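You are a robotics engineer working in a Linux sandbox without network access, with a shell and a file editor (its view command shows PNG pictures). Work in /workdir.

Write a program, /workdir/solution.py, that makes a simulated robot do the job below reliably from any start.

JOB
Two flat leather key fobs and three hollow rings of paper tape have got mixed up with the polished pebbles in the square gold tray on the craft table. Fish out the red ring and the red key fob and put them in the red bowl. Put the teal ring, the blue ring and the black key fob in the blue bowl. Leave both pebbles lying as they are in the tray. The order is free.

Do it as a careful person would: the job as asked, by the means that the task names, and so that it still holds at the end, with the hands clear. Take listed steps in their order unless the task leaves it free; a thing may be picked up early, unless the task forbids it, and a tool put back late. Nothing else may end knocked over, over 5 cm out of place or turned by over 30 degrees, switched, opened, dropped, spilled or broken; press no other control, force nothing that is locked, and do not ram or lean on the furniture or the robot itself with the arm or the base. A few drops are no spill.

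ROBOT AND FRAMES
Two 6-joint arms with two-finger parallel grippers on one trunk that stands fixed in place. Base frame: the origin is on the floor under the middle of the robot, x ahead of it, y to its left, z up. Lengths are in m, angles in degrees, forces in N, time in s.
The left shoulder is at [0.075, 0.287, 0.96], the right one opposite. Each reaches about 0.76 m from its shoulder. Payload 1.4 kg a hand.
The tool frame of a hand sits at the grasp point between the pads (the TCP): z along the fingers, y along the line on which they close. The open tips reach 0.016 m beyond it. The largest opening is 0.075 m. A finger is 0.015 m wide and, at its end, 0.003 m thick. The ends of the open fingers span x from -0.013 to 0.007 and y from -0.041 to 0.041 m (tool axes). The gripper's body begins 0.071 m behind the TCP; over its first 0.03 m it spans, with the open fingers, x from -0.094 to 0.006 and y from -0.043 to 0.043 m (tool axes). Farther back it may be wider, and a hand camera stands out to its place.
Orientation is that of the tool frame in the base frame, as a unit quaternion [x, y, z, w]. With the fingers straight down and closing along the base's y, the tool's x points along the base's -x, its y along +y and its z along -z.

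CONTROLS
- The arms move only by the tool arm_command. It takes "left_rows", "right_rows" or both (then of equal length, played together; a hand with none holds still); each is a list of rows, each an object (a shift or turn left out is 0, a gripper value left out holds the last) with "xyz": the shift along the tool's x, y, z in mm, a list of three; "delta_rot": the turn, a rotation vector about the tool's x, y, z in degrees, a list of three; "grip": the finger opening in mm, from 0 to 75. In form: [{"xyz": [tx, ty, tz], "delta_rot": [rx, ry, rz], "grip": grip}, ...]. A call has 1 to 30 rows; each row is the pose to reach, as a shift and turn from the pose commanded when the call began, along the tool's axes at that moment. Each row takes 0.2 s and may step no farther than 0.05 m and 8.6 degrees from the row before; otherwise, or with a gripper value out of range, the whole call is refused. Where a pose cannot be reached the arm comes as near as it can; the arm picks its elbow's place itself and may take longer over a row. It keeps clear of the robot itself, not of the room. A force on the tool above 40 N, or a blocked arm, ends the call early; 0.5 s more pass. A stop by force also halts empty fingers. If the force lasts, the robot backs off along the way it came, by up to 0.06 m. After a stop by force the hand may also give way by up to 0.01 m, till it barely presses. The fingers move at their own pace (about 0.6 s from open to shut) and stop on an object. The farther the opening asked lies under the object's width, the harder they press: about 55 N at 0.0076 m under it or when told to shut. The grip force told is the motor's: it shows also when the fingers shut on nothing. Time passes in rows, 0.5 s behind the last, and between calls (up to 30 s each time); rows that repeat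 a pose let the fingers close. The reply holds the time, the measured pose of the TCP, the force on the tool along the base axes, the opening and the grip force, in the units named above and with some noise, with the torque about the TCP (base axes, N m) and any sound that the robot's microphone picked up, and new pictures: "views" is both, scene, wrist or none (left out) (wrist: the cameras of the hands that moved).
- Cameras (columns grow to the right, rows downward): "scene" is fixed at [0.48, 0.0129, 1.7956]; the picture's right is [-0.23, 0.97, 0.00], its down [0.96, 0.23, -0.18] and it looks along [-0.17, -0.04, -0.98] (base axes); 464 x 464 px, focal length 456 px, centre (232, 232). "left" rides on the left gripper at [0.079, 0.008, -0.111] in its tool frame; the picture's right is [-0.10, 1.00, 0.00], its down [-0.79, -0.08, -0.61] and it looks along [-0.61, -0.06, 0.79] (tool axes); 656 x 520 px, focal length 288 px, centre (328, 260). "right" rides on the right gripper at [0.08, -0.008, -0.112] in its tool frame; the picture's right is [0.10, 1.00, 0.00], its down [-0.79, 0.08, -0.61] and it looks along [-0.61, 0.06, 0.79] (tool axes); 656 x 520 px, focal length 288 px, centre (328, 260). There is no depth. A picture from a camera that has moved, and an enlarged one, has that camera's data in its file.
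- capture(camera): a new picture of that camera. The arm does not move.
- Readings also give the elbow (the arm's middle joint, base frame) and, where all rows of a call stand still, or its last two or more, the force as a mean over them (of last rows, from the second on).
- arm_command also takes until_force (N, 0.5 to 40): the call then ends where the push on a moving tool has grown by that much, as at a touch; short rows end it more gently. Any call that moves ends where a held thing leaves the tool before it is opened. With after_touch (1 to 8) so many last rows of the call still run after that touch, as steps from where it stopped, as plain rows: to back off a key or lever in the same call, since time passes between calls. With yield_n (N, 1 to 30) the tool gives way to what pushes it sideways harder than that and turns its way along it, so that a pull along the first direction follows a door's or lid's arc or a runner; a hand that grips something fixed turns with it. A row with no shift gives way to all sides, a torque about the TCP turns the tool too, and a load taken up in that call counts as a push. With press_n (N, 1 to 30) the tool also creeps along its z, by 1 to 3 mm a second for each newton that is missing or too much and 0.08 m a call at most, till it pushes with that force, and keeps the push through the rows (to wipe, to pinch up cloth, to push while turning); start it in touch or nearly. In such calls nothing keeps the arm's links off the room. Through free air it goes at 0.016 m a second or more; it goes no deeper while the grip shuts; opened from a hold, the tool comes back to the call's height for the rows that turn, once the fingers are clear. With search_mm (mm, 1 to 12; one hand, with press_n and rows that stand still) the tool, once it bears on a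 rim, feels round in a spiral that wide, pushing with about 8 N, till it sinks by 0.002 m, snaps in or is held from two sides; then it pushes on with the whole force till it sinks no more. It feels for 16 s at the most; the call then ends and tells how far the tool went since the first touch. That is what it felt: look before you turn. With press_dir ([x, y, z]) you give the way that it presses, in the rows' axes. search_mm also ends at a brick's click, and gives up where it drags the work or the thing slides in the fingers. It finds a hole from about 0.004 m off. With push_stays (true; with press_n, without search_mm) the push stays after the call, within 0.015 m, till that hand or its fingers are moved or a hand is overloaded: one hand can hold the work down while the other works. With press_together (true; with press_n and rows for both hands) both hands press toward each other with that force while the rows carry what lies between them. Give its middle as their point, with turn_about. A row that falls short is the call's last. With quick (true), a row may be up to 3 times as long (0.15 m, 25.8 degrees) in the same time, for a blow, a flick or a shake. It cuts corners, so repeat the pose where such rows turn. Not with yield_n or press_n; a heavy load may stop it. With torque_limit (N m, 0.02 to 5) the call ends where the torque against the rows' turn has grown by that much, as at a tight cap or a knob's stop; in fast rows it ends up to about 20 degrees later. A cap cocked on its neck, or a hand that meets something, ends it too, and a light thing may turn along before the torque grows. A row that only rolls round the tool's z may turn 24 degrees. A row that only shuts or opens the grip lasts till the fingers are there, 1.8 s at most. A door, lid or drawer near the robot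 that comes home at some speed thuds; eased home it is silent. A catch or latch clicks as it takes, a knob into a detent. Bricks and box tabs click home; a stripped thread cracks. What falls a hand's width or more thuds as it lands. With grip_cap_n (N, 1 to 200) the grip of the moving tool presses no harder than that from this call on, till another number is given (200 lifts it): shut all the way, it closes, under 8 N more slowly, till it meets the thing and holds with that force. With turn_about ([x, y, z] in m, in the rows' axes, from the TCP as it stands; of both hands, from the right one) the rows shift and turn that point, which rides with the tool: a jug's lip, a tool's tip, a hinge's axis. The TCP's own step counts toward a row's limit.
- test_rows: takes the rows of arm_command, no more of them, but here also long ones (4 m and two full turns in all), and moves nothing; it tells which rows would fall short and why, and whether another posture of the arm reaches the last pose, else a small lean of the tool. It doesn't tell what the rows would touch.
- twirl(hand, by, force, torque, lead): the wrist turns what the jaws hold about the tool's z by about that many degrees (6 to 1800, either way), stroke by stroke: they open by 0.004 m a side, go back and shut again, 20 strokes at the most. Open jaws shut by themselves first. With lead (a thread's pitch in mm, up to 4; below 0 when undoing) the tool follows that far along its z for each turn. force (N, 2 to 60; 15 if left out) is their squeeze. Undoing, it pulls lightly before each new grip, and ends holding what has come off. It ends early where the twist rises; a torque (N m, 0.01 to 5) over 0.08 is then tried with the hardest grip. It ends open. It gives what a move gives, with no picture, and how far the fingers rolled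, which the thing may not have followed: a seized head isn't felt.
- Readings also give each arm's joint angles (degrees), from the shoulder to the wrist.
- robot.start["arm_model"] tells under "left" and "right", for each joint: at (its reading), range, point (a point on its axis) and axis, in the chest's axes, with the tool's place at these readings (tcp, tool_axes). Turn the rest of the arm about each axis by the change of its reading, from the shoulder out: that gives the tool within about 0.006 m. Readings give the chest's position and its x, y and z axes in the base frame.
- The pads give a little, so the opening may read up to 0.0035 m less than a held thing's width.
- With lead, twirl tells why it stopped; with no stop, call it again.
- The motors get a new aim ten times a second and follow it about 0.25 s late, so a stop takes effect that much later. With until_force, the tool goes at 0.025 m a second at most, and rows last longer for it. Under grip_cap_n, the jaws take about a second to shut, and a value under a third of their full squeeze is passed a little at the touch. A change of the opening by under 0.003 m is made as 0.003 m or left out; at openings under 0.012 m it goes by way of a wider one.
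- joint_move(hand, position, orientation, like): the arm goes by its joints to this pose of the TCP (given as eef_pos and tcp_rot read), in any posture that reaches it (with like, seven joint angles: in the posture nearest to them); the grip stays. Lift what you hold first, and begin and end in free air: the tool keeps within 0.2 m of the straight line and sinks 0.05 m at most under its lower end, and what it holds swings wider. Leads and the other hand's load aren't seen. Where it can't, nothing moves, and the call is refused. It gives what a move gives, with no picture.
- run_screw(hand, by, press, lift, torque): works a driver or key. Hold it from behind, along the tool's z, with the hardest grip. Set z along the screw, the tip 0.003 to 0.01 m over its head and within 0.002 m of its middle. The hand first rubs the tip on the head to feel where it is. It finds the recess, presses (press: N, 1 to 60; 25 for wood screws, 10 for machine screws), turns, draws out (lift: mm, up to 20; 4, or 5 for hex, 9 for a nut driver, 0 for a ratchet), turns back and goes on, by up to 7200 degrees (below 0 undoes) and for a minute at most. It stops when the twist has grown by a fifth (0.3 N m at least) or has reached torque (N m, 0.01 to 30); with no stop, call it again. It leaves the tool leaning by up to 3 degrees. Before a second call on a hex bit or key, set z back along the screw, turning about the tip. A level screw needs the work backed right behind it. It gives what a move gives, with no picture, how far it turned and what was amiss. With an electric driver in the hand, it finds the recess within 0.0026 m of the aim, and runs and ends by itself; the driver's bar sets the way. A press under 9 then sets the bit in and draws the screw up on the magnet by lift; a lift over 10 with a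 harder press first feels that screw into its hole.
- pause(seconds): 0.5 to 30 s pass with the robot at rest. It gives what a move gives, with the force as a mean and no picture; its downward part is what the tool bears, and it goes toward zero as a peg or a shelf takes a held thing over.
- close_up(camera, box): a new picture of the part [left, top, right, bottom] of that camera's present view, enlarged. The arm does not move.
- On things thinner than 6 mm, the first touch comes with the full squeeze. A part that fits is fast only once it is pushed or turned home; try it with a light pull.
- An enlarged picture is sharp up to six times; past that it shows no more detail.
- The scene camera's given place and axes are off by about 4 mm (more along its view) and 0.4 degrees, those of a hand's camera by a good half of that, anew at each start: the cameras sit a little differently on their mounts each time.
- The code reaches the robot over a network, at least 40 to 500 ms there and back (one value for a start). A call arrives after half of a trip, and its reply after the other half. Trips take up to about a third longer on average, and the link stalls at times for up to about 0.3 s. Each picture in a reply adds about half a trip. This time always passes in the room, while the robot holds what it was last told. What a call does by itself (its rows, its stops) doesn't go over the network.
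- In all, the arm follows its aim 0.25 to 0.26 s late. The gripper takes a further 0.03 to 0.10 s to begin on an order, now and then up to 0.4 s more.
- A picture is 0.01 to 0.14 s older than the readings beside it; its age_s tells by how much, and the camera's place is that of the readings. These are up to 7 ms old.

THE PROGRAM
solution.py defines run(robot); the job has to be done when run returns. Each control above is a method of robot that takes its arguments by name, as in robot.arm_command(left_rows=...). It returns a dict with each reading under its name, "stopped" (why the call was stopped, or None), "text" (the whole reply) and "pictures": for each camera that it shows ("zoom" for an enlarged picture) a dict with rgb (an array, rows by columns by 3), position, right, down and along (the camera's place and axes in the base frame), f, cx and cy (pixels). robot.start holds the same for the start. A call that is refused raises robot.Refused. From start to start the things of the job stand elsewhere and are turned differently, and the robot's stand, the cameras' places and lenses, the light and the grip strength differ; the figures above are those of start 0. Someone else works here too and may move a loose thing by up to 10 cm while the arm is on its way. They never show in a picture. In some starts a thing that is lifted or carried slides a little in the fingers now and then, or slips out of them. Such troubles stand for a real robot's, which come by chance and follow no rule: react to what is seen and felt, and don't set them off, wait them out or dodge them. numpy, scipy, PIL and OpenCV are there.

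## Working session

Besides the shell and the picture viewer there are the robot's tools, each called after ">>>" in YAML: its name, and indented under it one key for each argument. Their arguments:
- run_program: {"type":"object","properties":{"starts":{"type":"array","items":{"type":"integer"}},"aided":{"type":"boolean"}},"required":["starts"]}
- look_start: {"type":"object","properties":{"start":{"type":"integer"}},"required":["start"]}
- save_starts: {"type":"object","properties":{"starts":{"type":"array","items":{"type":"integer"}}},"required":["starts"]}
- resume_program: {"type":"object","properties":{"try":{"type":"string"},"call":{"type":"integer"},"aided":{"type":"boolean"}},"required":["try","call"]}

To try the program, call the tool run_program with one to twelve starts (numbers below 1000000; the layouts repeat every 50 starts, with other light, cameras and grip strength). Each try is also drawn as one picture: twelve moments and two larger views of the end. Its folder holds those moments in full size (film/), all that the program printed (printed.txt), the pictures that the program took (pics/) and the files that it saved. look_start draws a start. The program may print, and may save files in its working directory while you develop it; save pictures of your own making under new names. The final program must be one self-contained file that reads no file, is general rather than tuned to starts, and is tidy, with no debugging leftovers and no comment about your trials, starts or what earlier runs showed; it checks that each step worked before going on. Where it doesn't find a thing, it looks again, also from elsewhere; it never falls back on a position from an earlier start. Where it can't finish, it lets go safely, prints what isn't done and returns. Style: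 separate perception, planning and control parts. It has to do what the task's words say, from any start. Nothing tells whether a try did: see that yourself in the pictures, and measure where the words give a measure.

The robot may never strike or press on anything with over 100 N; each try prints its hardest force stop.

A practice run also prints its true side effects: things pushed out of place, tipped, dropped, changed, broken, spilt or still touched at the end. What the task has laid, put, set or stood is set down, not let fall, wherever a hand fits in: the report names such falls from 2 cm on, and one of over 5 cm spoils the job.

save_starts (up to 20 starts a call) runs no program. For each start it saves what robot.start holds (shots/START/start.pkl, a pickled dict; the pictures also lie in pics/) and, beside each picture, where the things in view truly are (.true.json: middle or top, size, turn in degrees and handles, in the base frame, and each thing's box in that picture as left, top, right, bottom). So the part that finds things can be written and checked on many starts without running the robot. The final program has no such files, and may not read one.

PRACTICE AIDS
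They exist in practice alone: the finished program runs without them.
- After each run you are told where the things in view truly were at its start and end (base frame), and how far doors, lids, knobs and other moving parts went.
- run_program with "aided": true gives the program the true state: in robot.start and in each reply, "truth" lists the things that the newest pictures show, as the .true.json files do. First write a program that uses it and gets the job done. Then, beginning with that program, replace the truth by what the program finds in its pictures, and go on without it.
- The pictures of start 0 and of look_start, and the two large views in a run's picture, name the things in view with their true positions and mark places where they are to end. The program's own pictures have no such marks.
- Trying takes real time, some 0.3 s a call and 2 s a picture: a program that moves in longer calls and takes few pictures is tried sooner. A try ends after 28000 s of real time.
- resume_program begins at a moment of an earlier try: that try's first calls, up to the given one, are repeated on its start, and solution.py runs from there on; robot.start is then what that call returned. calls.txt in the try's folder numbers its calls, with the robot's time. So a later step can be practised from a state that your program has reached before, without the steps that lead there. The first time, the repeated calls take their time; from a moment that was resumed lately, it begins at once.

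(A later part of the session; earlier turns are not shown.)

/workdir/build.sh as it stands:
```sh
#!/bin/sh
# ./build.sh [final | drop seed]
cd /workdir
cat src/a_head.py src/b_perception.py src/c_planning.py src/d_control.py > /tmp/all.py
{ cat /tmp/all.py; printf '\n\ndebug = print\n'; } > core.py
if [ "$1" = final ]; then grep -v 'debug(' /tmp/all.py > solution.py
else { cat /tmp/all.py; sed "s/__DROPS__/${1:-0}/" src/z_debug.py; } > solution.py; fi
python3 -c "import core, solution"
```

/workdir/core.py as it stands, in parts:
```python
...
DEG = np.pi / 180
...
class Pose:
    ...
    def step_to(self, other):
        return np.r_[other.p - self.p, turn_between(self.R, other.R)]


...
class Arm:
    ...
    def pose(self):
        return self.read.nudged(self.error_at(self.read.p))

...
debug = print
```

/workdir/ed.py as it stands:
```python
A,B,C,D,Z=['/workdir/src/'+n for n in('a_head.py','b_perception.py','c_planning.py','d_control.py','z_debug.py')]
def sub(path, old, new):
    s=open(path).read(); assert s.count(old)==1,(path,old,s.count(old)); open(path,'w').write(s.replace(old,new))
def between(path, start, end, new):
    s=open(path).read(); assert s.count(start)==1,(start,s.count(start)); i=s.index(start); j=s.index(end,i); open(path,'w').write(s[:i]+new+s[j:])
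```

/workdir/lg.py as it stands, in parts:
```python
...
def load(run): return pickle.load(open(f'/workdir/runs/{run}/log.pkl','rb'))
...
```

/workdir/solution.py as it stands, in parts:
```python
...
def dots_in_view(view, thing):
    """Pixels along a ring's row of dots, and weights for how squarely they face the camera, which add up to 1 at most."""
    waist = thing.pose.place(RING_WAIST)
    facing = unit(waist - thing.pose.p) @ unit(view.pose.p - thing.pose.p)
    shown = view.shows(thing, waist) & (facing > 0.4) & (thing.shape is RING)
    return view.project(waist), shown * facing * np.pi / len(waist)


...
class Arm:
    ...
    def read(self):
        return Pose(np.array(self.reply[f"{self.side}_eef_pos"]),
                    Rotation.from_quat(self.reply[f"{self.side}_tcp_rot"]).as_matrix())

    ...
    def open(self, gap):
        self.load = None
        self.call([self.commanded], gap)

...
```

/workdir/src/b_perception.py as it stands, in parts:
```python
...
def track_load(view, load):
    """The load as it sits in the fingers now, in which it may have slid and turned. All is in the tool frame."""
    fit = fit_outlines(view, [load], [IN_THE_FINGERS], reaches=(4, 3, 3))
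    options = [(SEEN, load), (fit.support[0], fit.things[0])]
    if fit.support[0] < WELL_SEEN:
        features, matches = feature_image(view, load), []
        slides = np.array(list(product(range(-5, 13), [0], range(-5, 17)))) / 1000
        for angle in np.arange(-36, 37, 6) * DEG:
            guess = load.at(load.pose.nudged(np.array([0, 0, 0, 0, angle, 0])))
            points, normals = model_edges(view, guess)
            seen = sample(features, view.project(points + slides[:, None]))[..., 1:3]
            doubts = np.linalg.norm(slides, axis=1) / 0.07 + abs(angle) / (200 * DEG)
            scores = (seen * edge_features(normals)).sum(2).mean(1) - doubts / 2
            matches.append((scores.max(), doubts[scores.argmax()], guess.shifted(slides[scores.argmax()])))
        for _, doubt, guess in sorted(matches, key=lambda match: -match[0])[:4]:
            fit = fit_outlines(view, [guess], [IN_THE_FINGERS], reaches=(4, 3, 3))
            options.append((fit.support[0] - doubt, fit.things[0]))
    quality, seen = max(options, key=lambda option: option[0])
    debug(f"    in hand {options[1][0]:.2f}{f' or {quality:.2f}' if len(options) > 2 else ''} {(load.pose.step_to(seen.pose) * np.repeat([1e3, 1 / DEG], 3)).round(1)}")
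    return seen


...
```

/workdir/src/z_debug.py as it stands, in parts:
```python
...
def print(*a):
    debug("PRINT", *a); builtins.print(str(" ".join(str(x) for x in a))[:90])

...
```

```bash
cd /workdir && cat src/c_planning.py
```

```text
# ======================================================================================
# Planning
# ======================================================================================

CLEAR_Z = TRAY_RIM_Z + 0.026  # lowest point of hand and load on the way; the arm may sag and the load slide down
HOVER = 0.024                 # height over its goal from which the hand takes its last look
SPARE_GAP = 0.018             # how much wider than a thing the fingers come down
RELEASE_GAP = 0.010           # how much wider than a thing they open to let it go
GRIP_DEPTH = 0.0065           # how far the fingertips reach below the middle of a thing
WALL_GRIP = 0.011             # opening at which flat pads hold a ring's round wall
RING_SEAT = 0.0245            # two rings lie this far to each side of a bowl's middle


class Kinematics:
    """Joint model of one arm, for many poses at a time."""

    def __init__(self, start, side):
        model = start["arm_model"][side]
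        chest = Pose(np.array(start["chest position"]), np.array(start["chest axes"]).T)
        joints = [k for k, axis in enumerate(model["axis"]) if any(axis)]
        self.home = np.radians(model["at"])[joints]
        self.limits = np.radians(model["range"])[joints]
        self.points = chest.place(np.array(model["point"])[joints])
        self.axes = unit(np.array(model["axis"])[joints] @ chest.R.T)
        tool_R = Rotation.from_matrix(np.array(model["tool_axes"]).T).as_matrix()
        self.tool = chest @ Pose(np.array(model["tcp"]), tool_R)
        self.shoulder = self.points[0]

    def azimuth(self, point):
        """Direction in which the point lies from the arm's first joint."""
        offset = point - self.shoulder
        return np.arctan2(offset[..., 1], offset[..., 0])

    def forward(self, angles):
        """Tool positions, orientations and Jacobians for rows of joint angles."""
        R, shift = np.tile(np.eye(3), (len(angles), 1, 1)), np.zeros((len(angles), 3))
        axes, points = [], []
        for axis, point, change in zip(self.axes, self.points, (angles - self.home).T):
            axes.append(R @ axis)
            points.append(R @ point + shift)
            R = R @ turn(np.outer(change, axis))
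            shift = points[-1] - R @ point
        position, axes, points = R @ self.tool.p + shift, np.stack(axes, 2), np.stack(points, 2)
        linear = np.cross(axes, position[:, :, None] - points, axis=1)
        return position, R @ self.tool.R, np.concatenate([linear, axes], 1)

    def inverse(self, poses):
        """Elbow-up joint angles for the poses, and how far each stays from the joints' ends (< 0: out of reach)."""
        position, R = np.array([pose.p for pose in poses]), np.array([pose.R for pose in poses])
        angles = np.tile(np.radians([0.0, 45, 70, 60, 90, 0]), (len(poses), 1))
        angles[:, 0] = self.azimuth(position) * self.axes[0, 2]
        roll = self.forward(angles)[1].transpose(0, 2, 1) @ R
        angles[:, 5] = (np.arctan2(roll[:, 1, 0] - roll[:, 0, 1], roll[:, 0, 0] + roll[:, 1, 1])
                        * np.sign(self.axes[5] @ self.tool.R[:, 2]))
        weights = np.array([1, 1, 1, 0.2, 0.2, 0.2])
        for _ in range(20):
            reached, reached_R, jacobian = self.forward(angles)
            miss = np.c_[position - reached, turn_between(reached_R, R)] * weights
            jacobian = jacobian * weights[:, None]
            across = jacobian.transpose(0, 2, 1)
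            change = np.linalg.solve(across @ jacobian + 1e-4 * np.eye(6), across @ miss[:, :, None])
            angles += np.clip(change[:, :, 0], -0.4, 0.4)
            angles[:, 2] = np.maximum(angles[:, 2], 20 * DEG)
        room = np.minimum(angles - self.limits[:, 0], self.limits[:, 1] - angles).min(1)
        room = np.minimum(room, (angles[:, 2] - 24 * DEG) / 3)
        return angles, np.where(np.linalg.norm(miss, axis=1) < 1e-3, room, -1.0)

    def swing(self, start, end, heights):
        """Poses from start to end along a straight line in joint space.

        `heights` gives a pose's lowest point; that changes evenly on the way.
        """
        (first, last), _ = self.inverse([start, end])
        shares = np.linspace(0, 1, 41)[1:-1]
        positions, orientations, _ = self.forward(first + shares[:, None] * (last - first))
        wanted = heights(start) + shares * (heights(end) - heights(start))
        poses = [Pose(p, R) for p, R in zip(positions, orientations)]
        return [pose.shifted((z - heights(pose)) * UP) for pose, z in zip(poses, wanted)] + [end]


def tool_axes(closing, lean):
    """Fingers down and closing along a level line, their tips swung forward about that line by the lean."""
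    return np.column_stack([np.cross(closing, -UP), closing, -UP]) @ turn([0, -lean, 0])


def lean_of(tool):
    return np.arctan2(-tool.R[2, 0], -tool.R[2, 2])


def lowest(tool, gap, load=None):
    """Height of the lowest point of the fingers and of their load (a thing in the tool frame)."""
    points = [finger_points(gap, side)[:16] for side in (1, -1)] + ([load.corners] if load else [])
    return tool.place(np.vstack(points))[:, 2].min()


def raised(tool, gap, height, load=None):
    """The tool pose moved up or down so that the lowest point of fingers and load is at this height."""
    return tool.shifted((height - lowest(tool, gap, load)) * UP)


class Obstacles:
    """What the hand has to avoid while it takes or sets down an item, perhaps inside a vessel.

    All that lies beyond that vessel's wall counts as solid, so the fingers never close on the wall.
    """

    def __init__(self, scene, item, vessel):
        self.vessel = vessel
        self.bodies = [(outline, TRAY_FLOOR_Z + PEBBLE_HEIGHT) for outline in scene.pebbles]
        self.bodies += [(convex_outline(thing.corners[::3]), thing.corners[:, 2].max())
                        for thing in [*scene.vessels, *scene.others(item)] if thing is not vessel]

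    def distance(self, points):
        """Distance of each point from the nearest obstacle; negative inside."""
        nearest = room_in(self.vessel, points) if self.vessel else np.full(len(points), np.inf)
        for outline, top in self.bodies:
            sides = np.roll(outline, -1, 0) - outline
            normals = unit(np.c_[sides[:, 1], -sides[:, 0]])
            beside = (points[:, :2] @ normals.T - (outline * normals).sum(1)).max(1)
            above = points[:, 2] - top
            nearest = np.minimum(nearest, np.where((beside > 0) & (above > 0), np.hypot(beside, above),
                                                   np.maximum(beside, above)))
        return nearest

    def clearance(self, tools, gaps):
        """Least room round the fingers and the camera, for each tool pose with its finger opening."""
        points = np.array([tool.place(np.vstack([finger_points(gap, 1), finger_points(gap, -1), CAMERA_CENTRE]))
                           for tool, gap in zip(tools, gaps)])
        room = self.distance(points.reshape(-1, 3)).reshape(len(tools), -1)
        camera_room = np.minimum(room[:, -1], points[:, -1, 2] - TRAY_RIM_Z + 0.015) - CAMERA_RADIUS
        return np.minimum(room[:, :-1].min(1), camera_room)


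def crowding(room):
    """Cost of having so little room."""
    return np.where(room > -0.002, (np.maximum(0.0, 0.010 - room) / 0.003) ** 2, np.inf)


def strain(arm, low, high):
    """Cost of each pair of poses for the arm's joints; infinite where one is out of reach."""
    angles, room = arm.kinematics.inverse([arm.as_read(pose) for pose in low + high])
    room = np.minimum(room[:len(low)], room[len(low):])
    cost = (np.maximum(0, 6 * DEG - room) / (3 * DEG)) ** 2 + (angles[:len(low), 5] / (90 * DEG)) ** 2
    return np.where(room > 1 * DEG, cost, np.inf)


@dataclass
class Grasp:
    tool: Pose
    width: float    # of the thing between the pads
    gap: float      # opening with which the fingers come down
    on_floor: bool  # the fingertips have to bear on the floor to get hold of it
    cost: float


@dataclass
class Pinch:
    """A way for the pads to meet a thing."""
    line: np.ndarray  # level, along which they close
    tips: np.ndarray  # the point midway between the fingertips
    width: float
    cost: float
    in_bore: bool = False


def pinch_across(item, line, askew, cost=0.0, shift=0.0):
    """The whole item between the pads, which meet it askew by so much, and so far from its middle."""
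    width = np.ptp(item.corners @ line)
    tips = item.pose.p + shift * np.cross(line, UP) - (width / 2 * np.tan(askew) + GRIP_DEPTH) * UP
    return Pinch(line, tips, width, cost + (askew / (10 * DEG)) ** 2 + abs(shift) / 0.004)


def fob_pinches(fob):
    """By its long sides or else by its ends, never so far off its middle that the pads miss the straight edges."""
    for axis, play, cost in ((fob.pose.R[:, 1], 0.003 + 0.005 * np.cos(fob.tilt) ** 2, 0.0),
                             (fob.pose.R[:, 0], 0.003, 3.0)):
        askew = np.arcsin(min(abs(axis[2]), 1))
        for sign, shift in product((1, -1), (0.0, play, -play)):
            if askew < 46 * DEG:
                yield pinch_across(fob, sign * unit(axis * (1, 1, 0)), askew, cost, shift)


def ring_pinches(ring):
    """From outside; where there is no room for that, by its wall if it lies and by its faces if it stands."""
    axis = ring.pose.R[:, 2]
    for line in map(heading, np.arange(0, 360, 10) * DEG):
        askew = np.arcsin(min(abs(line @ axis), 1))
        if askew < 25 * DEG:
            yield pinch_across(ring, line, askew)
        if ring.tilt < 20 * DEG:
            for side in (1, -1):
                outward = side * unit(line - (line @ axis) * axis)
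                tips = ring.pose.p + (RING_RADIUS - WALL_GRIP / 2) * outward - 0.001 * UP
                yield Pinch(line, tips, WALL_GRIP, 5 + (ring.tilt / (10 * DEG)) ** 2, in_bore=True)
    if ring.tilt > 55 * DEG:
        for line in np.outer((1, -1), unit(axis * (1, 1, 0))):
            yield Pinch(line, ring.pose.p + 0.004 * UP, np.ptp(ring.corners @ line), 3 + 9 * abs(axis[2]))


def grasp_options(item, floor):
    pinches, best_lean = (ring_pinches, 15 * DEG) if item.shape is RING else (fob_pinches, 5 * DEG)
    for pinch, lean in product(pinches(item), np.arange(-6, 46, 3) * DEG):
        on_floor = pinch.tips[2] < floor - 0.002
        # The tips' lowest corner is set off so that a finger is centred in a bore, or its touch on the thing.
        offset = 0.0098 - 0.0135 * lean if pinch.in_bore else 0.0015 / max(on_floor * np.tan(lean), 0.3)
        corner = np.r_[pinch.tips[:2], max(pinch.tips[2], floor)] - offset * np.cross(pinch.line, UP)
        R = tool_axes(pinch.line, lean)
        tool = raised(Pose(corner - R @ TIP_CORNER, R), pinch.width, corner[2])
        for spare, cost in ((SPARE_GAP, 0.0), (0.55 * SPARE_GAP, 2.0)):
            yield Grasp(tool, pinch.width, min(pinch.width + spare, FULL_GAP), on_floor,
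                        pinch.cost + cost + abs(lean - best_lean) / (10 * DEG))


def plan_grasp(arm, scene, item, extra_cost):
    """Grasps that are in reach and free, the cheapest of each lean, best first."""
    options = list(grasp_options(item, scene.level_under(item)))
    obstacles = Obstacles(scene, item, scene.vessel_at(item.pose.p))
    rooms = obstacles.clearance([option.tool for option in options], [option.gap for option in options])
    options = [replace(option, cost=option.cost + cost + extra_cost(option))
               for option, cost in zip(options, crowding(rooms)) if np.isfinite(cost)]
    if not options:
        return []
    tools = [option.tool for option in options]
    eyes = np.array([[tool.place(CAMERA_CENTRE) + HOVER * UP] for tool in tools])
    hidden = 1 - in_sight(item, item.corners[::6], eyes, scene.screens).mean(1)
    costs = (strain(arm, tools, [raised(option.tool, option.gap, CLEAR_Z) for option in options])
             + (hidden / 0.3) ** 2 + [option.cost for option in options])
    by_lean = {}
    for k in np.argsort(costs):
        if np.isfinite(costs[k]):
            by_lean.setdefault(round(lean_of(tools[k]) / DEG), replace(options[k], cost=costs[k]))
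    return list(by_lean.values())


def distance_from(thing, point):
    """Level distance of a point from the thing's outline; negative inside."""
    return -cv2.pointPolygonTest(convex_outline(thing.corners).astype(np.float32), point[:2].tolist(), True)


def bowl_seats(arm, scene, item, bowl, rings_to_come):
    """Places (point, cost) for an item in a bowl, leaving room for the rings that are there or are to come."""
    rings = [thing for thing in scene.others(item) if thing.shape is RING and scene.vessel_at(thing.pose.p) is bowl]
    middle = bowl.pose.p
    if item.shape is FOB or not (rings or rings_to_come):
        points = [middle]
    elif rings:
        around = [middle + RING_SEAT * heading(yaw * DEG) for yaw in range(0, 360, 5)]
        points = [max(around, key=lambda point: min(distance_from(ring, point) for ring in rings))]
    else:
        points = [middle + RING_SEAT * heading(arm.kinematics.azimuth(middle) + yaw) for yaw in (0, 1, -1)]
    seats = []
    for k, point in enumerate(points):
        under = [ring.corners[:, 2].max() for ring in rings
                 if ring.tilt < 45 * DEG and distance_from(ring, point) < RING_RADIUS - 0.005]
        floor = max(under, default=BOWL_FLOOR_Z + (FOB_THICKNESS if item.shape is RING else 0))
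        seats.append((np.r_[point[:2], floor], float(k > 0)))
    return seats


def tray_seats(scene, item, towards):
    """The free places (point, cost) on the tray's floor that are nearest to a point."""
    grid = np.arange(-0.09, 0.091, 0.015)
    points = scene.tray.pose.place([(x, y, TRAY_FLOOR_Z - TRAY_RIM_Z) for x in grid for y in grid])
    room = Obstacles(scene, item, scene.tray).distance(points) - np.linalg.norm(item.shape.corners[:, :2], axis=1).max()
    costs = crowding(room - 0.005) + np.linalg.norm((points - towards)[:, :2], axis=1) / 0.03
    return [(points[k], costs[k] - costs.min()) for k in np.argsort(costs)[:3] if np.isfinite(costs[k])]


@dataclass
class Release:
    R: np.ndarray     # of the tool
    seat: np.ndarray  # the point under the load's middle on which it is to rest
    cost: float

    def tool(self, gap, load):
        return raised(Pose(self.seat - self.R @ load.pose.p, self.R), gap, self.seat[2], load)


def plan_release(arm, scene, load, gap, seats, vessel):
    """The best way to set a load down, as level as may be, on one of the seats; None if there is none."""
    level = np.arctan(load.pose.R[0, 2] / (load.pose.R[2, 2] or 1e-9)) / DEG
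    leans = np.unique(np.clip([level, level + 6, level - 6, level + 12, level - 12, 0, 20, 40], -15, 45)) * DEG
    tilts = [load.turned(tool_axes(heading(0), lean) @ load.pose.R).tilt for lean in leans]
    options = [Release(tool_axes(heading(yaw), lean), seat, seat_cost + 2 * np.log1p((tilt / (6 * DEG)) ** 2))
               for seat, seat_cost in seats for lean, tilt in zip(leans, tilts) for yaw in np.arange(0, 360, 10) * DEG]
    if not options:
        return None
    tools = [option.tool(gap, load) for option in options]
    room = Obstacles(scene, load, vessel).clearance(tools, [gap] * len(tools))
    costs = (crowding(room + 0.002) + strain(arm, tools, [raised(tool, gap, CLEAR_Z, load) for tool in tools])
             + [option.cost for option in options])
    return replace(options[costs.argmin()], cost=costs.min()) if np.isfinite(costs.min()) else None


def plan_look(arm, point):
    """A tool pose from which the hand's camera overlooks the surroundings of the point, or None."""
    across = heading(arm.kinematics.azimuth(point) + np.pi / 2)
    tools = [Pose(np.r_[point[:2], CLEAR_Z + 0.06], tool_axes(across, lean)) for lean in np.arange(15, 61, 5) * DEG]
    return next((tool for tool, room in zip(tools, arm.kinematics.inverse(tools)[1]) if room > 3 * DEG), None)
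```

```bash
cd /workdir && sed -n 1,400p src/d_control.py
```

```text
# ======================================================================================
# Control
# ======================================================================================

GRIP_FORCE = 8.0  # N
LEAST_HOLD = 2.0  # N; with less the fingers are still closing
EMPTY_GAP = 0.0015
# How far the hand's pose may be from where it is believed to be, before and after its first sighting.
UNCALIBRATED = np.array([0.02] * 3 + [4 * DEG] * 3)
CALIBRATED = np.array([0.02] * 3 + [1.2 * DEG] * 3)


class Setback(Exception):
    """A step did not work; the table has to be surveyed again."""


class Arm:
    """One arm. Poses are true ones in the surveyed room, unless they are called read or commanded."""

    def __init__(self, robot, side):
        self.robot, self.side = robot, side
        self.kinematics = Kinematics(robot.start, side)
        self.gains = white_balance(robot.start["pictures"][side])
        self.reply = robot.start
        self.commanded = self.read
        self.load = None          # the thing in the fingers, in the tool frame
        self.held_gap = FULL_GAP  # the opening at which it was taken
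        self.error = np.zeros(6)  # true less read pose; its turn is in axes that swing round with the arm
        self.sightings = []       # (place, error) of each time that the camera told the true pose
        self.mount = (0.6, None)  # best (quality, pose) of the camera in the tool frame
        self.camera_view()

    # ---- readings

    @property
    def read(self):
        return Pose(np.array(self.reply[f"{self.side}_eef_pos"]),
                    Rotation.from_quat(self.reply[f"{self.side}_tcp_rot"]).as_matrix())

    @property
    def gap(self):
        return self.reply[f"{self.side}_finger_gap"]

    @property
    def holding(self):
        return self.gap > EMPTY_GAP and self.reply[f"{self.side}_gripper_force"] > LEAST_HOLD

    @property
    def release_gap(self):
        return self.gap + RELEASE_GAP

    @property
    def pose(self):
        return self.read.nudged(self.error_at(self.read.p))

    @property
    def lag(self):
        """How far friction, sag or a touch keep the tool from its command."""
        return self.read.step_to(self.commanded)

    @property
    def reach(self):
        return apart(self.read.p, self.kinematics.shoulder)

    @property
    def uncertainty(self):
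        return CALIBRATED if self.sightings else UNCALIBRATED

    def error_at(self, point):
        return np.r_[self.error[:3], turn(self.kinematics.azimuth(point) * UP) @ self.error[3:]]

    def as_read(self, pose):
        return pose.nudged(-self.error_at(pose.p))

    def camera_view(self):
        """The last picture of the hand's camera, in the tool frame, with the hand masked out."""
        view = View.of(self.reply["pictures"][self.side], self.gains)
        view = view.at(self.read.inverse() @ view.pose)
        if self.gap > 0.055:
            self.mount = max(self.mount, calibrate_mount(view, self.gap), key=lambda mount: mount[0])
        palm = np.vstack([finger_points(FULL_GAP, side)[-8:] for side in (1, -1)])
        return view.at(self.mount[1] or view.pose).without(
            finger_points(self.gap, 1), finger_points(self.gap, -1), np.vstack([palm, palm - 0.04 * UP]))

    def look(self):
        """A new picture of the hand's camera, placed in the room. It also tells how a load sits in the fingers."""
        self.call([self.commanded], views="wrist")
        view = self.camera_view()
        if self.load:
            self.load = track_load(view, self.load)
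            view = view.without(self.load.corners, grow=8)
        return view.at(self.pose @ view.pose)

    def learn(self, view, fitted):
        """Learn the tool's true pose from a picture of `look` and the place that its camera has been fitted to."""
        pose = fitted.pose @ view.pose.inverse() @ self.pose
        error = self.read.step_to(pose)
        self.error = np.r_[error[:3], error[3:] @ turn(self.kinematics.azimuth(pose.p) * UP)]
        self.sightings.append((pose.p, self.error))
        debug(f"    error {(error[:3] * 1e3).round(1)} {(error[3:] / DEG).round(1)} mount {self.mount[0]:.2f}")

    # ---- moving

    def call(self, poses, gap=None, views="none", **options):
        rows = []
        for pose in poses:
            relative = self.commanded.inverse() @ pose
            rows.append({"xyz": (1000 * relative.p).tolist(),
                         "delta_rot": Rotation.from_matrix(relative.R).as_rotvec(degrees=True).tolist()})
            if gap is not None:
                rows[-1]["grip"] = 1000 * float(np.clip(gap, 0, FULL_GAP))
        try:
            self.reply = self.robot.arm_command(**{f"{self.side}_rows": rows}, views=views, **options)
        except self.robot.Refused as refusal:
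            raise Setback(f"a move was refused: {refusal}") from None
        ended_short = self.reply["stopped"] or f"{self.side} hand out of reach" in self.reply["text"]
        self.commanded = self.read if ended_short else poses[-1]
        if ended_short: debug("    short:", self.reply["text"].splitlines()[-1])
        if self.reply["stopped"]:
            raise Setback(self.reply["stopped"])
        if self.load and not self.holding:
            raise Setback(f"the {self.load.name} has left the fingers")
        if self.load and self.gap > self.held_gap + 0.001:
            self.held_gap = FULL_GAP
            raise Setback(f"something besides the {self.load.name} is prying the fingers apart")

    def follow(self, path, pace, gap=None):
        """Command poses along the path, in rows of at most `pace` metres and 7 degrees."""
        path = [self.commanded, *path]
        steps = [a.step_to(b) for a, b in zip(path, path[1:])]
        lengths = [max(np.linalg.norm(step[:3]) / pace, np.linalg.norm(step[3:]) / (7 * DEG), 1e-6) for step in steps]
        marks = np.cumsum([0] + lengths)
        poses = []
        for mark in np.linspace(0, marks[-1], int(np.ceil(marks[-1])) + 1)[1:]:
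            k = min(np.searchsorted(marks, mark) - 1, len(steps) - 1)
            poses.append(path[k].nudged(steps[k] * (mark - marks[k]) / lengths[k]))
        poses.append(poses[-1])
        for first in range(0, len(poses), 30):
            self.call(poses[first:first + 30], gap)

    def swing(self, pose, gap=None, pace=0.03):
        """A long move above the things, with the errors that the arm showed last near its goal."""
        if self.sightings:
            _, self.error = min(reversed(self.sightings), key=lambda sighting: round(apart(sighting[0], pose.p), 2))
        goal = self.as_read(pose).shifted(max(self.lag[2], 0) * UP)
        path = self.kinematics.swing(self.commanded, goal, lambda tool: lowest(tool, self.gap, self.load))
        self.follow(path, pace, gap)

    def approach(self, pose, gap=None):
        """A short move, corrected until the tool stands at the pose or slightly under it."""
        for attempt in range(4):
            miss = self.pose.step_to(pose)
            debug(f"      miss {(miss[:3] * 1e3).round(1)} {(miss[3:] / DEG).round(1)} lag {(self.lag[:3] * 1e3).round(1)}")
            if 0 < miss[2] < 0.005:
                miss[2] = 0
            if (np.linalg.norm(miss[:2]) < 0.003 and -0.006 < miss[2] <= 0 and np.linalg.norm(miss[3:]) < 1 * DEG
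                    and (attempt or gap is None)):
                return
            if self.lag[2] < -0.025:
                raise Setback("something is in the hand's way")
            self.follow([self.commanded.nudged(miss)], 0.015, gap)

    def descend(self, pose, beyond=0.0):
        """Down to the pose, or so far beyond it, unless the tool touches first. Gives its height over the pose."""
        most_lag = max(0.03 * self.reach, 0.005 - self.lag[2])
        for _ in range(10):
            miss = self.pose.step_to(pose)
            height, spare = -miss[2], most_lag + self.lag[2]
            debug(f"      down {(miss[:3] * 1e3).round(1)} {(miss[3:] / DEG).round(1)} lag {self.lag[2] * 1e3:.1f} of {most_lag * 1e3:.1f} F {self.reply[self.side + '_force']}")
            if height + beyond < 0.001 or spare < 0.001:
                break
            if height > 0.005:
                step = np.r_[miss[:2], -np.clip(height - 0.006, 0.002, 0.010), miss[3:]]
            else:
                step = np.r_[0, 0, -min(height + beyond, spare), 0, 0, 0]
            self.follow([self.commanded.nudged(step)], 0.005)
        return self.pose.p[2] - pose.p[2]

    def rise(self):
        """Straight up till fingers and load are clear of the rims."""
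        for _ in range(3):
            missing = CLEAR_Z - lowest(self.pose, self.gap, self.load)
            debug(f"      rise {missing * 1e3:.1f} lag {self.lag[2] * 1e3:.1f}")
            if missing < 0.002:
                return
            self.follow([self.read.shifted((missing + max(self.lag[2], 0.012 * self.reach)) * UP)], 0.015)

    def shut(self):
        self.call([self.commanded], 0.0, grip_cap_n=GRIP_FORCE)
        self.call([self.commanded] * 2)
        self.held_gap = self.gap

    def open(self, gap):
        self.load = None
        self.call([self.commanded], gap)

    def carry_over(self, pose):
        """Lift the load and bring it to above this tool pose."""
        self.rise()
        self.swing(raised(pose, self.gap, CLEAR_Z, self.load), pace=0.025)

    def hover(self, pose, rim, gap=None):
        """Line up over this tool pose just above the height of a rim, then come down to a little over the pose."""
        self.approach(raised(pose, gap or self.gap, rim + 0.009, self.load), gap)
        self.approach(pose.shifted(HOVER * UP))

    def release(self):
        debug(f"    released at {(self.pose @ self.load.pose).p.round(4)} bottom {self.load.at(self.pose @ self.load.pose).bottom:.4f} gap {self.gap}")
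        self.open(self.release_gap)
        self.rise()

    def put_down(self, pose, most_height):
        """Carry the load to this tool pose and let it go there, unless it comes to rest too high."""
        self.carry_over(pose)
        self.hover(pose, TRAY_RIM_Z)
        if self.descend(pose, beyond=0.001) > most_height:
            raise Setback(f"the {self.load.name} is held up above its place")
        self.release()

    def let_go(self, origin):
        """After a setback with a load: put it back where it was taken, or else down on the spot, and open."""
        try:
            if self.holding:
                self.put_down(origin, np.inf)
        except Setback:
            if self.holding:
                self.descend(raised(self.pose, self.gap, TABLE_Z, self.load))
        finally:
            if self.load:
                self.open(self.release_gap)

    def park(self):
        """Up and out to the side, clear of the table and of the scene camera's view of it."""
        outward = np.sign(self.kinematics.shoulder[1]) * 50 * DEG
        place = np.r_[(self.kinematics.shoulder + 0.26 * heading(outward))[:2], 0.99]
        if np.linalg.norm(self.pose.p - place) > 0.04:
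            self.rise()
            self.swing(Pose(place, tool_axes(heading(outward + np.pi / 2), 5 * DEG)), pace=0.04)


# ======================================================================================
# The job
# ======================================================================================

MOST_TRIES = 9      # for each thing
MOST_REGRIPS = 2    # for a thing that has slipped into its bowl
MOST_DRIFT = 0.025  # a thing seen farther than this from its place has been moved; else the hand is off
DETOUR_COST = 12    # of setting a thing down in the tray on its way, against the costs of the planner


@dataclass
class Task:
    shape: Shape
    colour: str
    bowl: str
    tries: int = 0
    regrips: int = 0         # tries to take it up again after it has slipped into its bowl
    set_down: bool = False   # a hand has set it into its bowl
    in_bowl: bool = False    # it was in its bowl when last seen
    last_seen: np.ndarray = None
    failed_lines: list = field(default_factory=list)  # closing lines of grasps that came to nothing

    @property
    def name(self):
        return f"{self.colour} {self.shape.name}"

    @property
    def done(self):
        return self.in_bowl and (self.set_down or self.regrips >= MOST_REGRIPS)


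@dataclass
class Plan:
    arm: Arm
    grasp: Grasp
    direct: bool  # straight to the bowl, not by way of a better place in the tray
    cost: float


class Job:
    def __init__(self, robot):
        self.arms = [Arm(robot, side) for side in ("left", "right")]
        self.surveyor = Surveyor(robot)
        self.scene = Scene()
        # The flat fobs go first, so that the rings come to lie on them.
        self.tasks = [Task(FOB, "red", "red"), Task(RING, "red", "red"),
                      Task(FOB, "black", "blue"), Task(RING, "teal", "blue"), Task(RING, "blue", "blue")]

    def arms_near(self, point):
        """Both arms, the nearer first."""
        return sorted(self.arms, key=lambda arm: apart(arm.kinematics.shoulder, point))

    # ---- knowing where things are

    def survey(self, tasks):
        self.scene = self.surveyor.survey([(task.shape, task.colour) for task in tasks],
                                          [task.name for task in tasks if task.done], self.scene)
        if self.scene.tray is None:
            raise Setback("the tray is not to be seen")
        for task in tasks:
            if task.name in self.scene.items:
                self.note(task, self.scene.items[task.name])

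    def note(self, task, item):
        self.scene.items[task.name] = item
        bowl = self.scene.bowl_of(item)
        task.last_seen = item.pose.p
        task.in_bowl = bowl is not None and bowl.colour == task.bowl
        task.set_down = task.set_down and task.in_bowl

    def look_around(self, shape, colour, points):
        """Seek with the hands' cameras what the scene camera has not found."""
        for point in points:
            arm = self.arms_near(point)[0]
            vantage = plan_look(arm, point)
            if vantage is None:
                continue
            arm.swing(vantage, gap=FULL_GAP)
            view = arm.look()
            arm.park()
            search, level = (find, BOWL_RIM_Z) if shape is BOWL else (find_anyhow, self.scene.floor_at(point))
            quality, thing = search(view, Thing.lying(shape, colour, point, level), 0.12)
            debug(f"    look around {point.round(3)} {quality:.2f} {thing.pose.p.round(3)}")
            if quality > SEEN + 0.1:
                self.scene.views[thing.name] = view
                return thing
        raise Setback(f"the {colour} {shape.name} is not to be seen")

    def sight_item(self, arm, item, radius, strict):
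        """Find the item with the hand's camera, and from it the hand. Gives the item's refined pose."""
        view = arm.look().behind(self.scene.screens)
        quality, seen = recognise(view, item, radius, self.scene.views[item.name])
        debug(f"    seen {quality:.2f} {((seen.pose.p - item.pose.p) * 1e3).round(1)} tilt {seen.tilt / DEG:.0f}")
        for bowl in self.scene.bowls.values():
            # What lies in or behind a bowl is hard to make out; then the bowl tells where the hand is.
            if quality < WELL_SEEN and apart(bowl.pose.p, item.pose.p) < BOWL_RADIUS + 0.035:
                if self.sight_bowl(arm, view, bowl, radius) is bowl:
                    return item
        if quality < SEEN + 0.15 * strict or apart(seen.pose.p, item.pose.p) > radius:
            raise Setback(f"the {item.name} is not where it was")
        raised_by = max(seen.pose.p[2] - item.pose.p[2] - 0.012, 0)  # it may lie on something
        level = item.tilt < 1 * DEG and seen.tilt < 3 * arm.uncertainty[3] + 2 * DEG and not raised_by
        expected = item.at(Pose(item.pose.p + raised_by * UP, (seen.levelled() if level else seen).pose.R))
        landmarks = self.scene.landmarks(item)
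        fit = locate_camera(view, expected, seen, landmarks, RESTING if level else TUMBLED, arm.uncertainty)
        debug(f"    support {np.round(fit.support, 2)} sight {np.round(fit.sight, 1)} tilt {fit.things[0].tilt / DEG:.0f} moved {((fit.things[0].pose.p - item.pose.p) * 1e3).round(1)}")
        for thing, support, sight in zip(landmarks, fit.support[1:], fit.sight[1:]):
            if strict and support < 0.3 and sight > 0.7:
                raise Setback(f"the {thing.name} is not where it was")
        arm.learn(view, fit.view)
        return fit.things[0] if fit.things[0].tilt > 4 * DEG else fit.things[0].levelled()

    def sight_bowl(self, arm, view, bowl, radius):
        """Find the bowl in a picture of the hand's camera, and from it the hand. Gives the bowl as seen, or None."""
        quality, seen = find(view, bowl, radius, freedom=ROCKING)
        debug(f"    bowl {quality:.2f} {((seen.pose.p - bowl.pose.p) * 1e3).round(1)} tilt {seen.tilt / DEG:.0f}")
        if quality < SEEN:
            return None
        if apart(seen.pose.p, bowl.pose.p) > MOST_DRIFT:
            return bowl.shifted((seen.pose.p - bowl.pose.p) * (1, 1, 0))
        arm.learn(view, locate_camera(view, bowl, seen, [], SURVEYED, arm.uncertainty).view)
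        return bowl

    # ---- planning

    def release_in_bowl(self, arm, task, load, gap):
        bowl = self.scene.bowls[task.bowl]
        more_rings = any(other.shape is RING and other.bowl == task.bowl for other in self.tasks if other is not task)
        return plan_release(arm, self.scene, load, gap, bowl_seats(arm, self.scene, load, bowl, more_rings), bowl)

    def release_in_tray(self, arm, task, load, gap):
        shoulder = self.arms_near(self.scene.bowls[task.bowl].pose.p)[0].kinematics.shoulder
        return plan_release(arm, self.scene, load, gap, tray_seats(self.scene, load, shoulder), self.scene.tray)

    def plan(self, task, item, arms, like=None):
        """The cheapest way to take the item and bring it to its bowl or nearer to it; `like` is a grasp to keep to."""
        def extra_cost(grasp):
            cost = 2.5 * sum(abs(line @ grasp.tool.R[:, 1]) > 0.9 for line in task.failed_lines)
            return cost + (angle_between(like.tool.R, grasp.tool.R) / (20 * DEG) if like else 0)

        best = Plan(None, None, False, np.inf)
        for arm in arms:
            grasps = plan_grasp(arm, self.scene, item, extra_cost)
            for direct, planner in ((True, self.release_in_bowl), (False, self.release_in_tray)):
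                for grasp in grasps[:8]:
                    cost = grasp.cost + DETOUR_COST * (not direct)
                    if cost < best.cost - 1:
                        load = item.at(grasp.tool.inverse() @ item.pose)
                        release = planner(arm, task, load, grasp.width + RELEASE_GAP)
                        if release and cost + release.cost < best.cost:
                            best = Plan(arm, grasp, direct, cost + release.cost)
            if best.cost < DETOUR_COST:
                break
        if best.arm is None:
            raise Setback(f"there is no way to take the {item.name}")
        debug(f"    plan {best.arm.side} direct {best.direct} lean {lean_of(best.grasp.tool) / DEG:.0f} closing {best.grasp.tool.R[:2, 1].round(2)} width {best.grasp.width:.3f} gap {best.grasp.gap:.3f} cost {best.grasp.cost:.1f} of {best.cost:.1f}")
        return best
```

```bash
cd /workdir && sed -n 400,900p src/d_control.py; cat src/z_debug.py
```

```text
    # ---- acting

    def pick(self, task, item, plan):
        """Take hold of the item. Gives the plan as it was carried out."""
        arm, strict = plan.arm, task.tries < MOST_TRIES / 2
        for _ in range(3):
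            arm.swing(raised(plan.grasp.tool, plan.grasp.gap, CLEAR_Z), gap=plan.grasp.gap)
            item = self.sight_item(arm, item, 0.03, strict)
            before, plan = plan, self.plan(task, item, [arm], like=plan.grasp)
            if angle_between(before.grasp.tool.R, plan.grasp.tool.R) < 25 * DEG:
                break
        else:
            raise Setback(f"it is not clear how the {item.name} lies")
        grasp = plan.grasp
        arm.hover(grasp.tool, max(TRAY_RIM_Z, item.bottom + 0.012), grasp.gap)
        closer = self.sight_item(arm, item, 0.012, strict)
        line, leeway = grasp.tool.R[:, 1], 0.004 + 0.008 * np.sin(closer.tilt)
        if abs(np.ptp(closer.corners @ line) - np.ptp(item.corners @ line)) > leeway:
            raise Setback(f"the {item.name} does not lie as it did")
        grasp.tool = grasp.tool.shifted(closer.pose.p - item.pose.p)
        task.failed_lines.append(line)
        if arm.descend(grasp.tool, beyond=0.003 * grasp.on_floor) > 0.006:
            raise Setback(f"the fingers are held up above the {item.name}")
        arm.shut()
        debug(f"    gap {arm.gap} force {arm.reply[arm.side + '_gripper_force']} at {(arm.pose.step_to(grasp.tool)[:3] * 1e3).round(1)}")
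        if not arm.holding or abs(arm.gap - grasp.width + 0.001) > leeway:
            arm.open(grasp.gap)
            raise Setback(f"the fingers missed the {item.name}")
        task.failed_lines.pop()
        task.set_down = task.in_bowl = False
        arm.load = closer.at(arm.pose.inverse() @ closer.pose.shifted((arm.pose.p - grasp.tool.p) @ line * line))
        return plan

    def carry_to_bowl(self, arm, task):
        """Bring the load over its bowl, following the bowl if it has been moved. Gives the way to release it."""
        for _ in range(4):
            bowl, gap = self.scene.bowls[task.bowl], arm.release_gap
            release = self.release_in_bowl(arm, task, arm.load, gap)
            if release is None:
                break
            debug(f"    release cost {release.cost:.1f} lean {lean_of(release) / DEG:.0f} closing {release.R[:2, 1].round(2)} seat {((release.seat - bowl.pose.p) * 1e3).round(1)}")
            arm.carry_over(release.tool(gap, arm.load))
            seen = self.sight_bowl(arm, arm.look(), bowl, 0.12)
            if seen is bowl:
                return release
            if seen:
                self.scene.shift_bowl(bowl, seen.pose.p - bowl.pose.p)
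            elif aside := plan_look(arm, self.scene.tray.pose.p):
                arm.carry_over(aside)
                self.survey([other for other in self.tasks if other.done])
        raise Setback(f"the {task.name} cannot be brought to the {task.bowl} bowl")

    def set_into_bowl(self, arm, task):
        """Set the load down in its bowl. Where it comes to rest too high, lift it and aim again."""
        for most_height in (0.006, 0.006, 0.018):
            release, bowl = self.carry_to_bowl(arm, task), self.scene.bowls[task.bowl]
            arm.hover(release.tool(arm.release_gap, arm.load), BOWL_RIM_Z)
            in_place = self.sight_bowl(arm, arm.look(), bowl, 0.02) in (bowl, None)
            if in_place and arm.descend(release.tool(arm.release_gap, arm.load), beyond=0.001) < most_height:
                arm.release()
                task.set_down = True
                return
        raise Setback(f"the {task.name} is held up above its place")

    def transfer(self, task):
        tray = self.scene.tray.pose.p
        if task.bowl not in self.scene.bowls:
            sides = [tray + (x, y, 0) for x in (-0.05, 0.08) for y in (0.28, -0.28)]
            self.scene.bowls[task.bowl] = self.look_around(BOWL, task.bowl, sides)
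        bowl = self.scene.bowls[task.bowl]
        if task.name not in self.scene.items:
            points = (task.last_seen, bowl.pose.p, tray, (bowl.pose.p + tray) / 2)
            self.note(task, self.look_around(task.shape, task.colour, [point for point in points if point is not None]))
            if task.done:
                return
        item = self.scene.items[task.name]
        plan = self.pick(task, item, self.plan(task, item, self.arms_near(bowl.pose.p)))
        arm = plan.arm
        try:
            if plan.direct:
                self.set_into_bowl(arm, task)
            elif release := self.release_in_tray(arm, task, arm.load, arm.release_gap):
                arm.put_down(release.tool(arm.release_gap, arm.load), 0.018)
        finally:
            task.last_seen = arm.pose.p
            if arm.load:
                arm.let_go(plan.grasp.tool)

    def next_task(self):
        """Look at the table with the hands out of the way and choose what to try next; None if nothing is left."""
        for arm in self.arms:
            arm.park()
        self.survey(self.tasks)
        undone = [task for task in self.tasks if not task.done and task.tries < MOST_TRIES]
        # A stubborn thing waits till the others are gone.
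        return min(undone, key=lambda task: task.tries // 3, default=None)

    def run(self):
        for _ in range((MOST_TRIES + MOST_REGRIPS + 1) * len(self.tasks)):
            try:
                task = self.next_task()
                if task is None:
                    break
                task.regrips += task.in_bowl
                task.tries += not task.in_bowl
                debug("TASK", task.name, task.tries)
                self.transfer(task)
            except Setback as setback:
                print(f"Setback: {setback}")
        self.report()

    def report(self):
        for task in self.tasks:
            if not task.in_bowl:
                print(f"Not done: the {task.name} was not seen in the {task.bowl} bowl.")
            elif not task.set_down:
                print(f"The {task.name} is in the {task.bowl} bowl, but it slipped in and could not be set down anew.")
        if all(task.in_bowl and task.set_down for task in self.tasks):
            print("Done: all five things were set down and seen in their bowls.")


def run(robot):
    Job(robot).run()


import builtins, pickle, traceback, time, random
_lines = []
def debug(*a):
    _lines.append(" ".join(str(x) for x in a))
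def print(*a):
    debug("PRINT", *a); builtins.print(str(" ".join(str(x) for x in a))[:90])

import base64
DROPS = __DROPS__
RESUME = ""
FINISHED = []
_run = run
def run(robot):
    np.set_printoptions(suppress=True, linewidth=200)
    log = [("start", {}, robot.start)]
    class Tap:
        start = robot.start
        Refused = robot.Refused
        def __getattr__(self, name):
            def call(**kw):
                r = getattr(robot, name)(**kw)
                if r.get("pictures"):
                    debug("      [log", len(log), list(r["pictures"]), "]")
                log.append((name, kw, r))
                return r
            return call
    if DROPS:
        rng = random.Random(int(1e4 * robot.start["left_eef_pos"][0]) + int(1e6 * robot.start["right_eef_pos"][1]) + DROPS)
        dropped = set()
        follow = Arm.follow
        def dropping(self, path, pace, gap=None):
            if self.load and len(path) > 10 and self.load.name not in dropped and apart(path[0].p, path[-1].p) > 0.05:
                dropped.add(self.load.name)
                k = rng.randrange(3, len(path))
                follow(self, path[:k], pace, gap)
                debug("TEST DROP", self.load.name, self.pose.p.round(3))
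                load, self.load = self.load, None
                self.call([self.commanded], self.gap + 0.012)
                self.call([self.commanded], 0.0)
                self.load = load
                raise Setback("test drop")
            follow(self, path, pace, gap)
        Arm.follow = dropping
    if RESUME:
        Tap.start = pickle.loads(base64.b64decode(RESUME))
        log[0] = ("start", {}, Tap.start)
        init = Job.__init__
        def resumed(self, r):
            init(self, r)
            for arm in self.arms:
                arm.reply = robot.start
                arm.commanded = arm.read
            for task in self.tasks:
                task.set_down = task.in_bowl = task.name in FINISHED
        Job.__init__ = resumed
    t = time.process_time()
    try:
        _run(Tap())
    except Exception:
        debug(traceback.format_exc()); builtins.print("CRASH", traceback.format_exc()[-300:])
    debug("cpu", time.process_time() - t)
    open("debug.txt", "w").write("\n".join(_lines) + "\n")
    pickle.dump(log, open("log.pkl", "wb"))
```

```bash
cd /workdir && cat > /tmp/e.py <<'EOF'
from ed import *
sub(B, '"""Pixels along a ring\'s row of dots, and weights for how squarely they face the camera, which add up to 1 at most."""',
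       '"""Pixels along a ring\'s row of dots, and weights (1 at most in all) for how squarely they face the camera."""')
sub(D, '''            except Setback as setback:
                print(f"Setback: {setback}")
''', '''            except (Setback, cv2.error, np.linalg.LinAlgError) as setback:
                print(f"Setback: {setback}")
''')
EOF
PYTHONPATH=. python3 /tmp/e.py && ./build.sh final && awk 'length>120{print FILENAME": "FNR": "length}' solution.py; python3 - <<'EOF'
import ast, re
src=open('/workdir/solution.py').read()
t=ast.parse(src)
names=set()
for n in ast.walk(t):
    if isinstance(n,(ast.FunctionDef,ast.ClassDef)): names.add(n.name)
    elif isinstance(n,ast.Name) and isinstance(n.ctx,ast.Store): names.add(n.id)
    elif isinstance(n,ast.arg): names.add(n.arg)
print([n for n in sorted(names) if len(re.findall(r'\b'+n+r'\b',src))<2])
# locals assigned but unused
for f in ast.walk(t):
    if isinstance(f,ast.FunctionDef):
        st={n.id for n in ast.walk(f) if isinstance(n,ast.Name) and isinstance(n.ctx,ast.Store)}|{a.arg for a in f.args.args}
        ld={n.id for n in ast.walk(f) if isinstance(n,ast.Name) and isinstance(n.ctx,ast.Load)}
        u=st-ld-{'_','self','cls'}
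        if u: print(f.name,u)
EOF
cat brief.sh; ./build.sh 0; ls
```

```text
['__matmul__']
track_load {'quality'}
#!/bin/sh
# short form of a run's debug.txt
for r in "$@"; do echo "=== $r"; grep -e PRINT -e TASK -e 'TEST' -e 'seen ' -e 'bowl [01]\.[0-9][0-9] \[.*tilt' -e 'in hand' -e 'plan .*direct False' -e 'look around' -e Trace -e Error -e short -e cpu /workdir/runs/$r/debug.txt | cut -c1-110 | awk '/TASK/{printf "\n%s |",$0;next} /seen /&&!/PRINT/{printf " s%s",$2;next} /^    bowl/{printf " b%s",$2;next} /in hand/{printf " h%s",$3;next} {printf " <%s>",$0}'; echo; done
base_x.py
brief.sh
build.sh
cases.py
colstat.py
core.py
dev.py
ed.py
errs.pkl
errs.py
fingerfit.py
jtrace.py
kin.py
lg.py
old
perc.py
pics
replay.py
resume.py
runs
shape1.py
shape2.py
shots
solution.py
src
src_017
src_019
src_023
start0
svy.py
t1.py
t10.py
t11.py
t12.py
t13.py
t14.py
t15.py
t16.py
t17.py
t18.py
t19.py
t2.py
t20.py
t21.py
t22.py
t23.py
t24.py
t25.py
t26.py
t27.py
t28.py
t3.py
t30.py
t31.py
t32.py
t33.py
t33b.py
t34.py
t35.py
t36.py
t37.py
t38.py
t39.py
t4.py
t5.py
t6.py
t7.py
t8.py
t9.py
trace.py
view
viz.py
```

```bash
cd /workdir && cat > /tmp/e.py <<'EOF'
from ed import *
s=open(B).read()
i=s.index("    quality, seen = max(options, key=lambda option: option[0])\n    debug(f\"    in hand")
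j=s.index("    return seen\n", i)+len("    return seen\n")
new='''    debug(f"    in hand {options[1][0]:.2f}{f' or {max(o[0] for o in options):.2f}' if len(options) > 2 else ''} {(load.pose.step_to(max(options, key=lambda option: option[0])[1].pose) * np.repeat([1e3, 1 / DEG], 3)).round(1)}")
    return max(options, key=lambda option: option[0])[1]
'''
open(B,'w').write(s[:i]+new+s[j:])
EOF
PYTHONPATH=. python3 /tmp/e.py && ./build.sh 0 && grep -n -A3 "in hand" src/b_perception.py | cut -c1-140; ls runs
```

```text
430:    debug(f"    in hand {options[1][0]:.2f}{f' or {max(o[0] for o in options):.2f}' if len(options) > 2 else ''} {(load.pose.step_to(max
431-    return max(options, key=lambda option: option[0])[1]
432-
433-
002_start0
003_start0
004_start0
004_start19
004_start2
005_start0
005_start19
005_start2
006_start1
006_start3
006_start4
006_start5
006_start6
006_start7
007_start10
007_start8
007_start9
008_start10
008_start9
009_start11
009_start12
009_start13
009_start14
010_start12
010_start15
010_start16
010_start17
010_start18
011_start17
012_start15
013_start12
017_start114
017_start115
017_start59
017_start60
017_start65
017_start70152
017_start70158
017_start70164
018_start112
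018_start57
018_start58
018_start60
018_start65
018_start70165
019_start51
019_start53
019_start55
019_start61
019_start63
019_start67
020_start55
021_start53
022_start20
022_start21
022_start22
022_start23
022_start24
022_start25
023_start70
023_start71
023_start72
023_start73
023_start74
023_start75
024_start74
```

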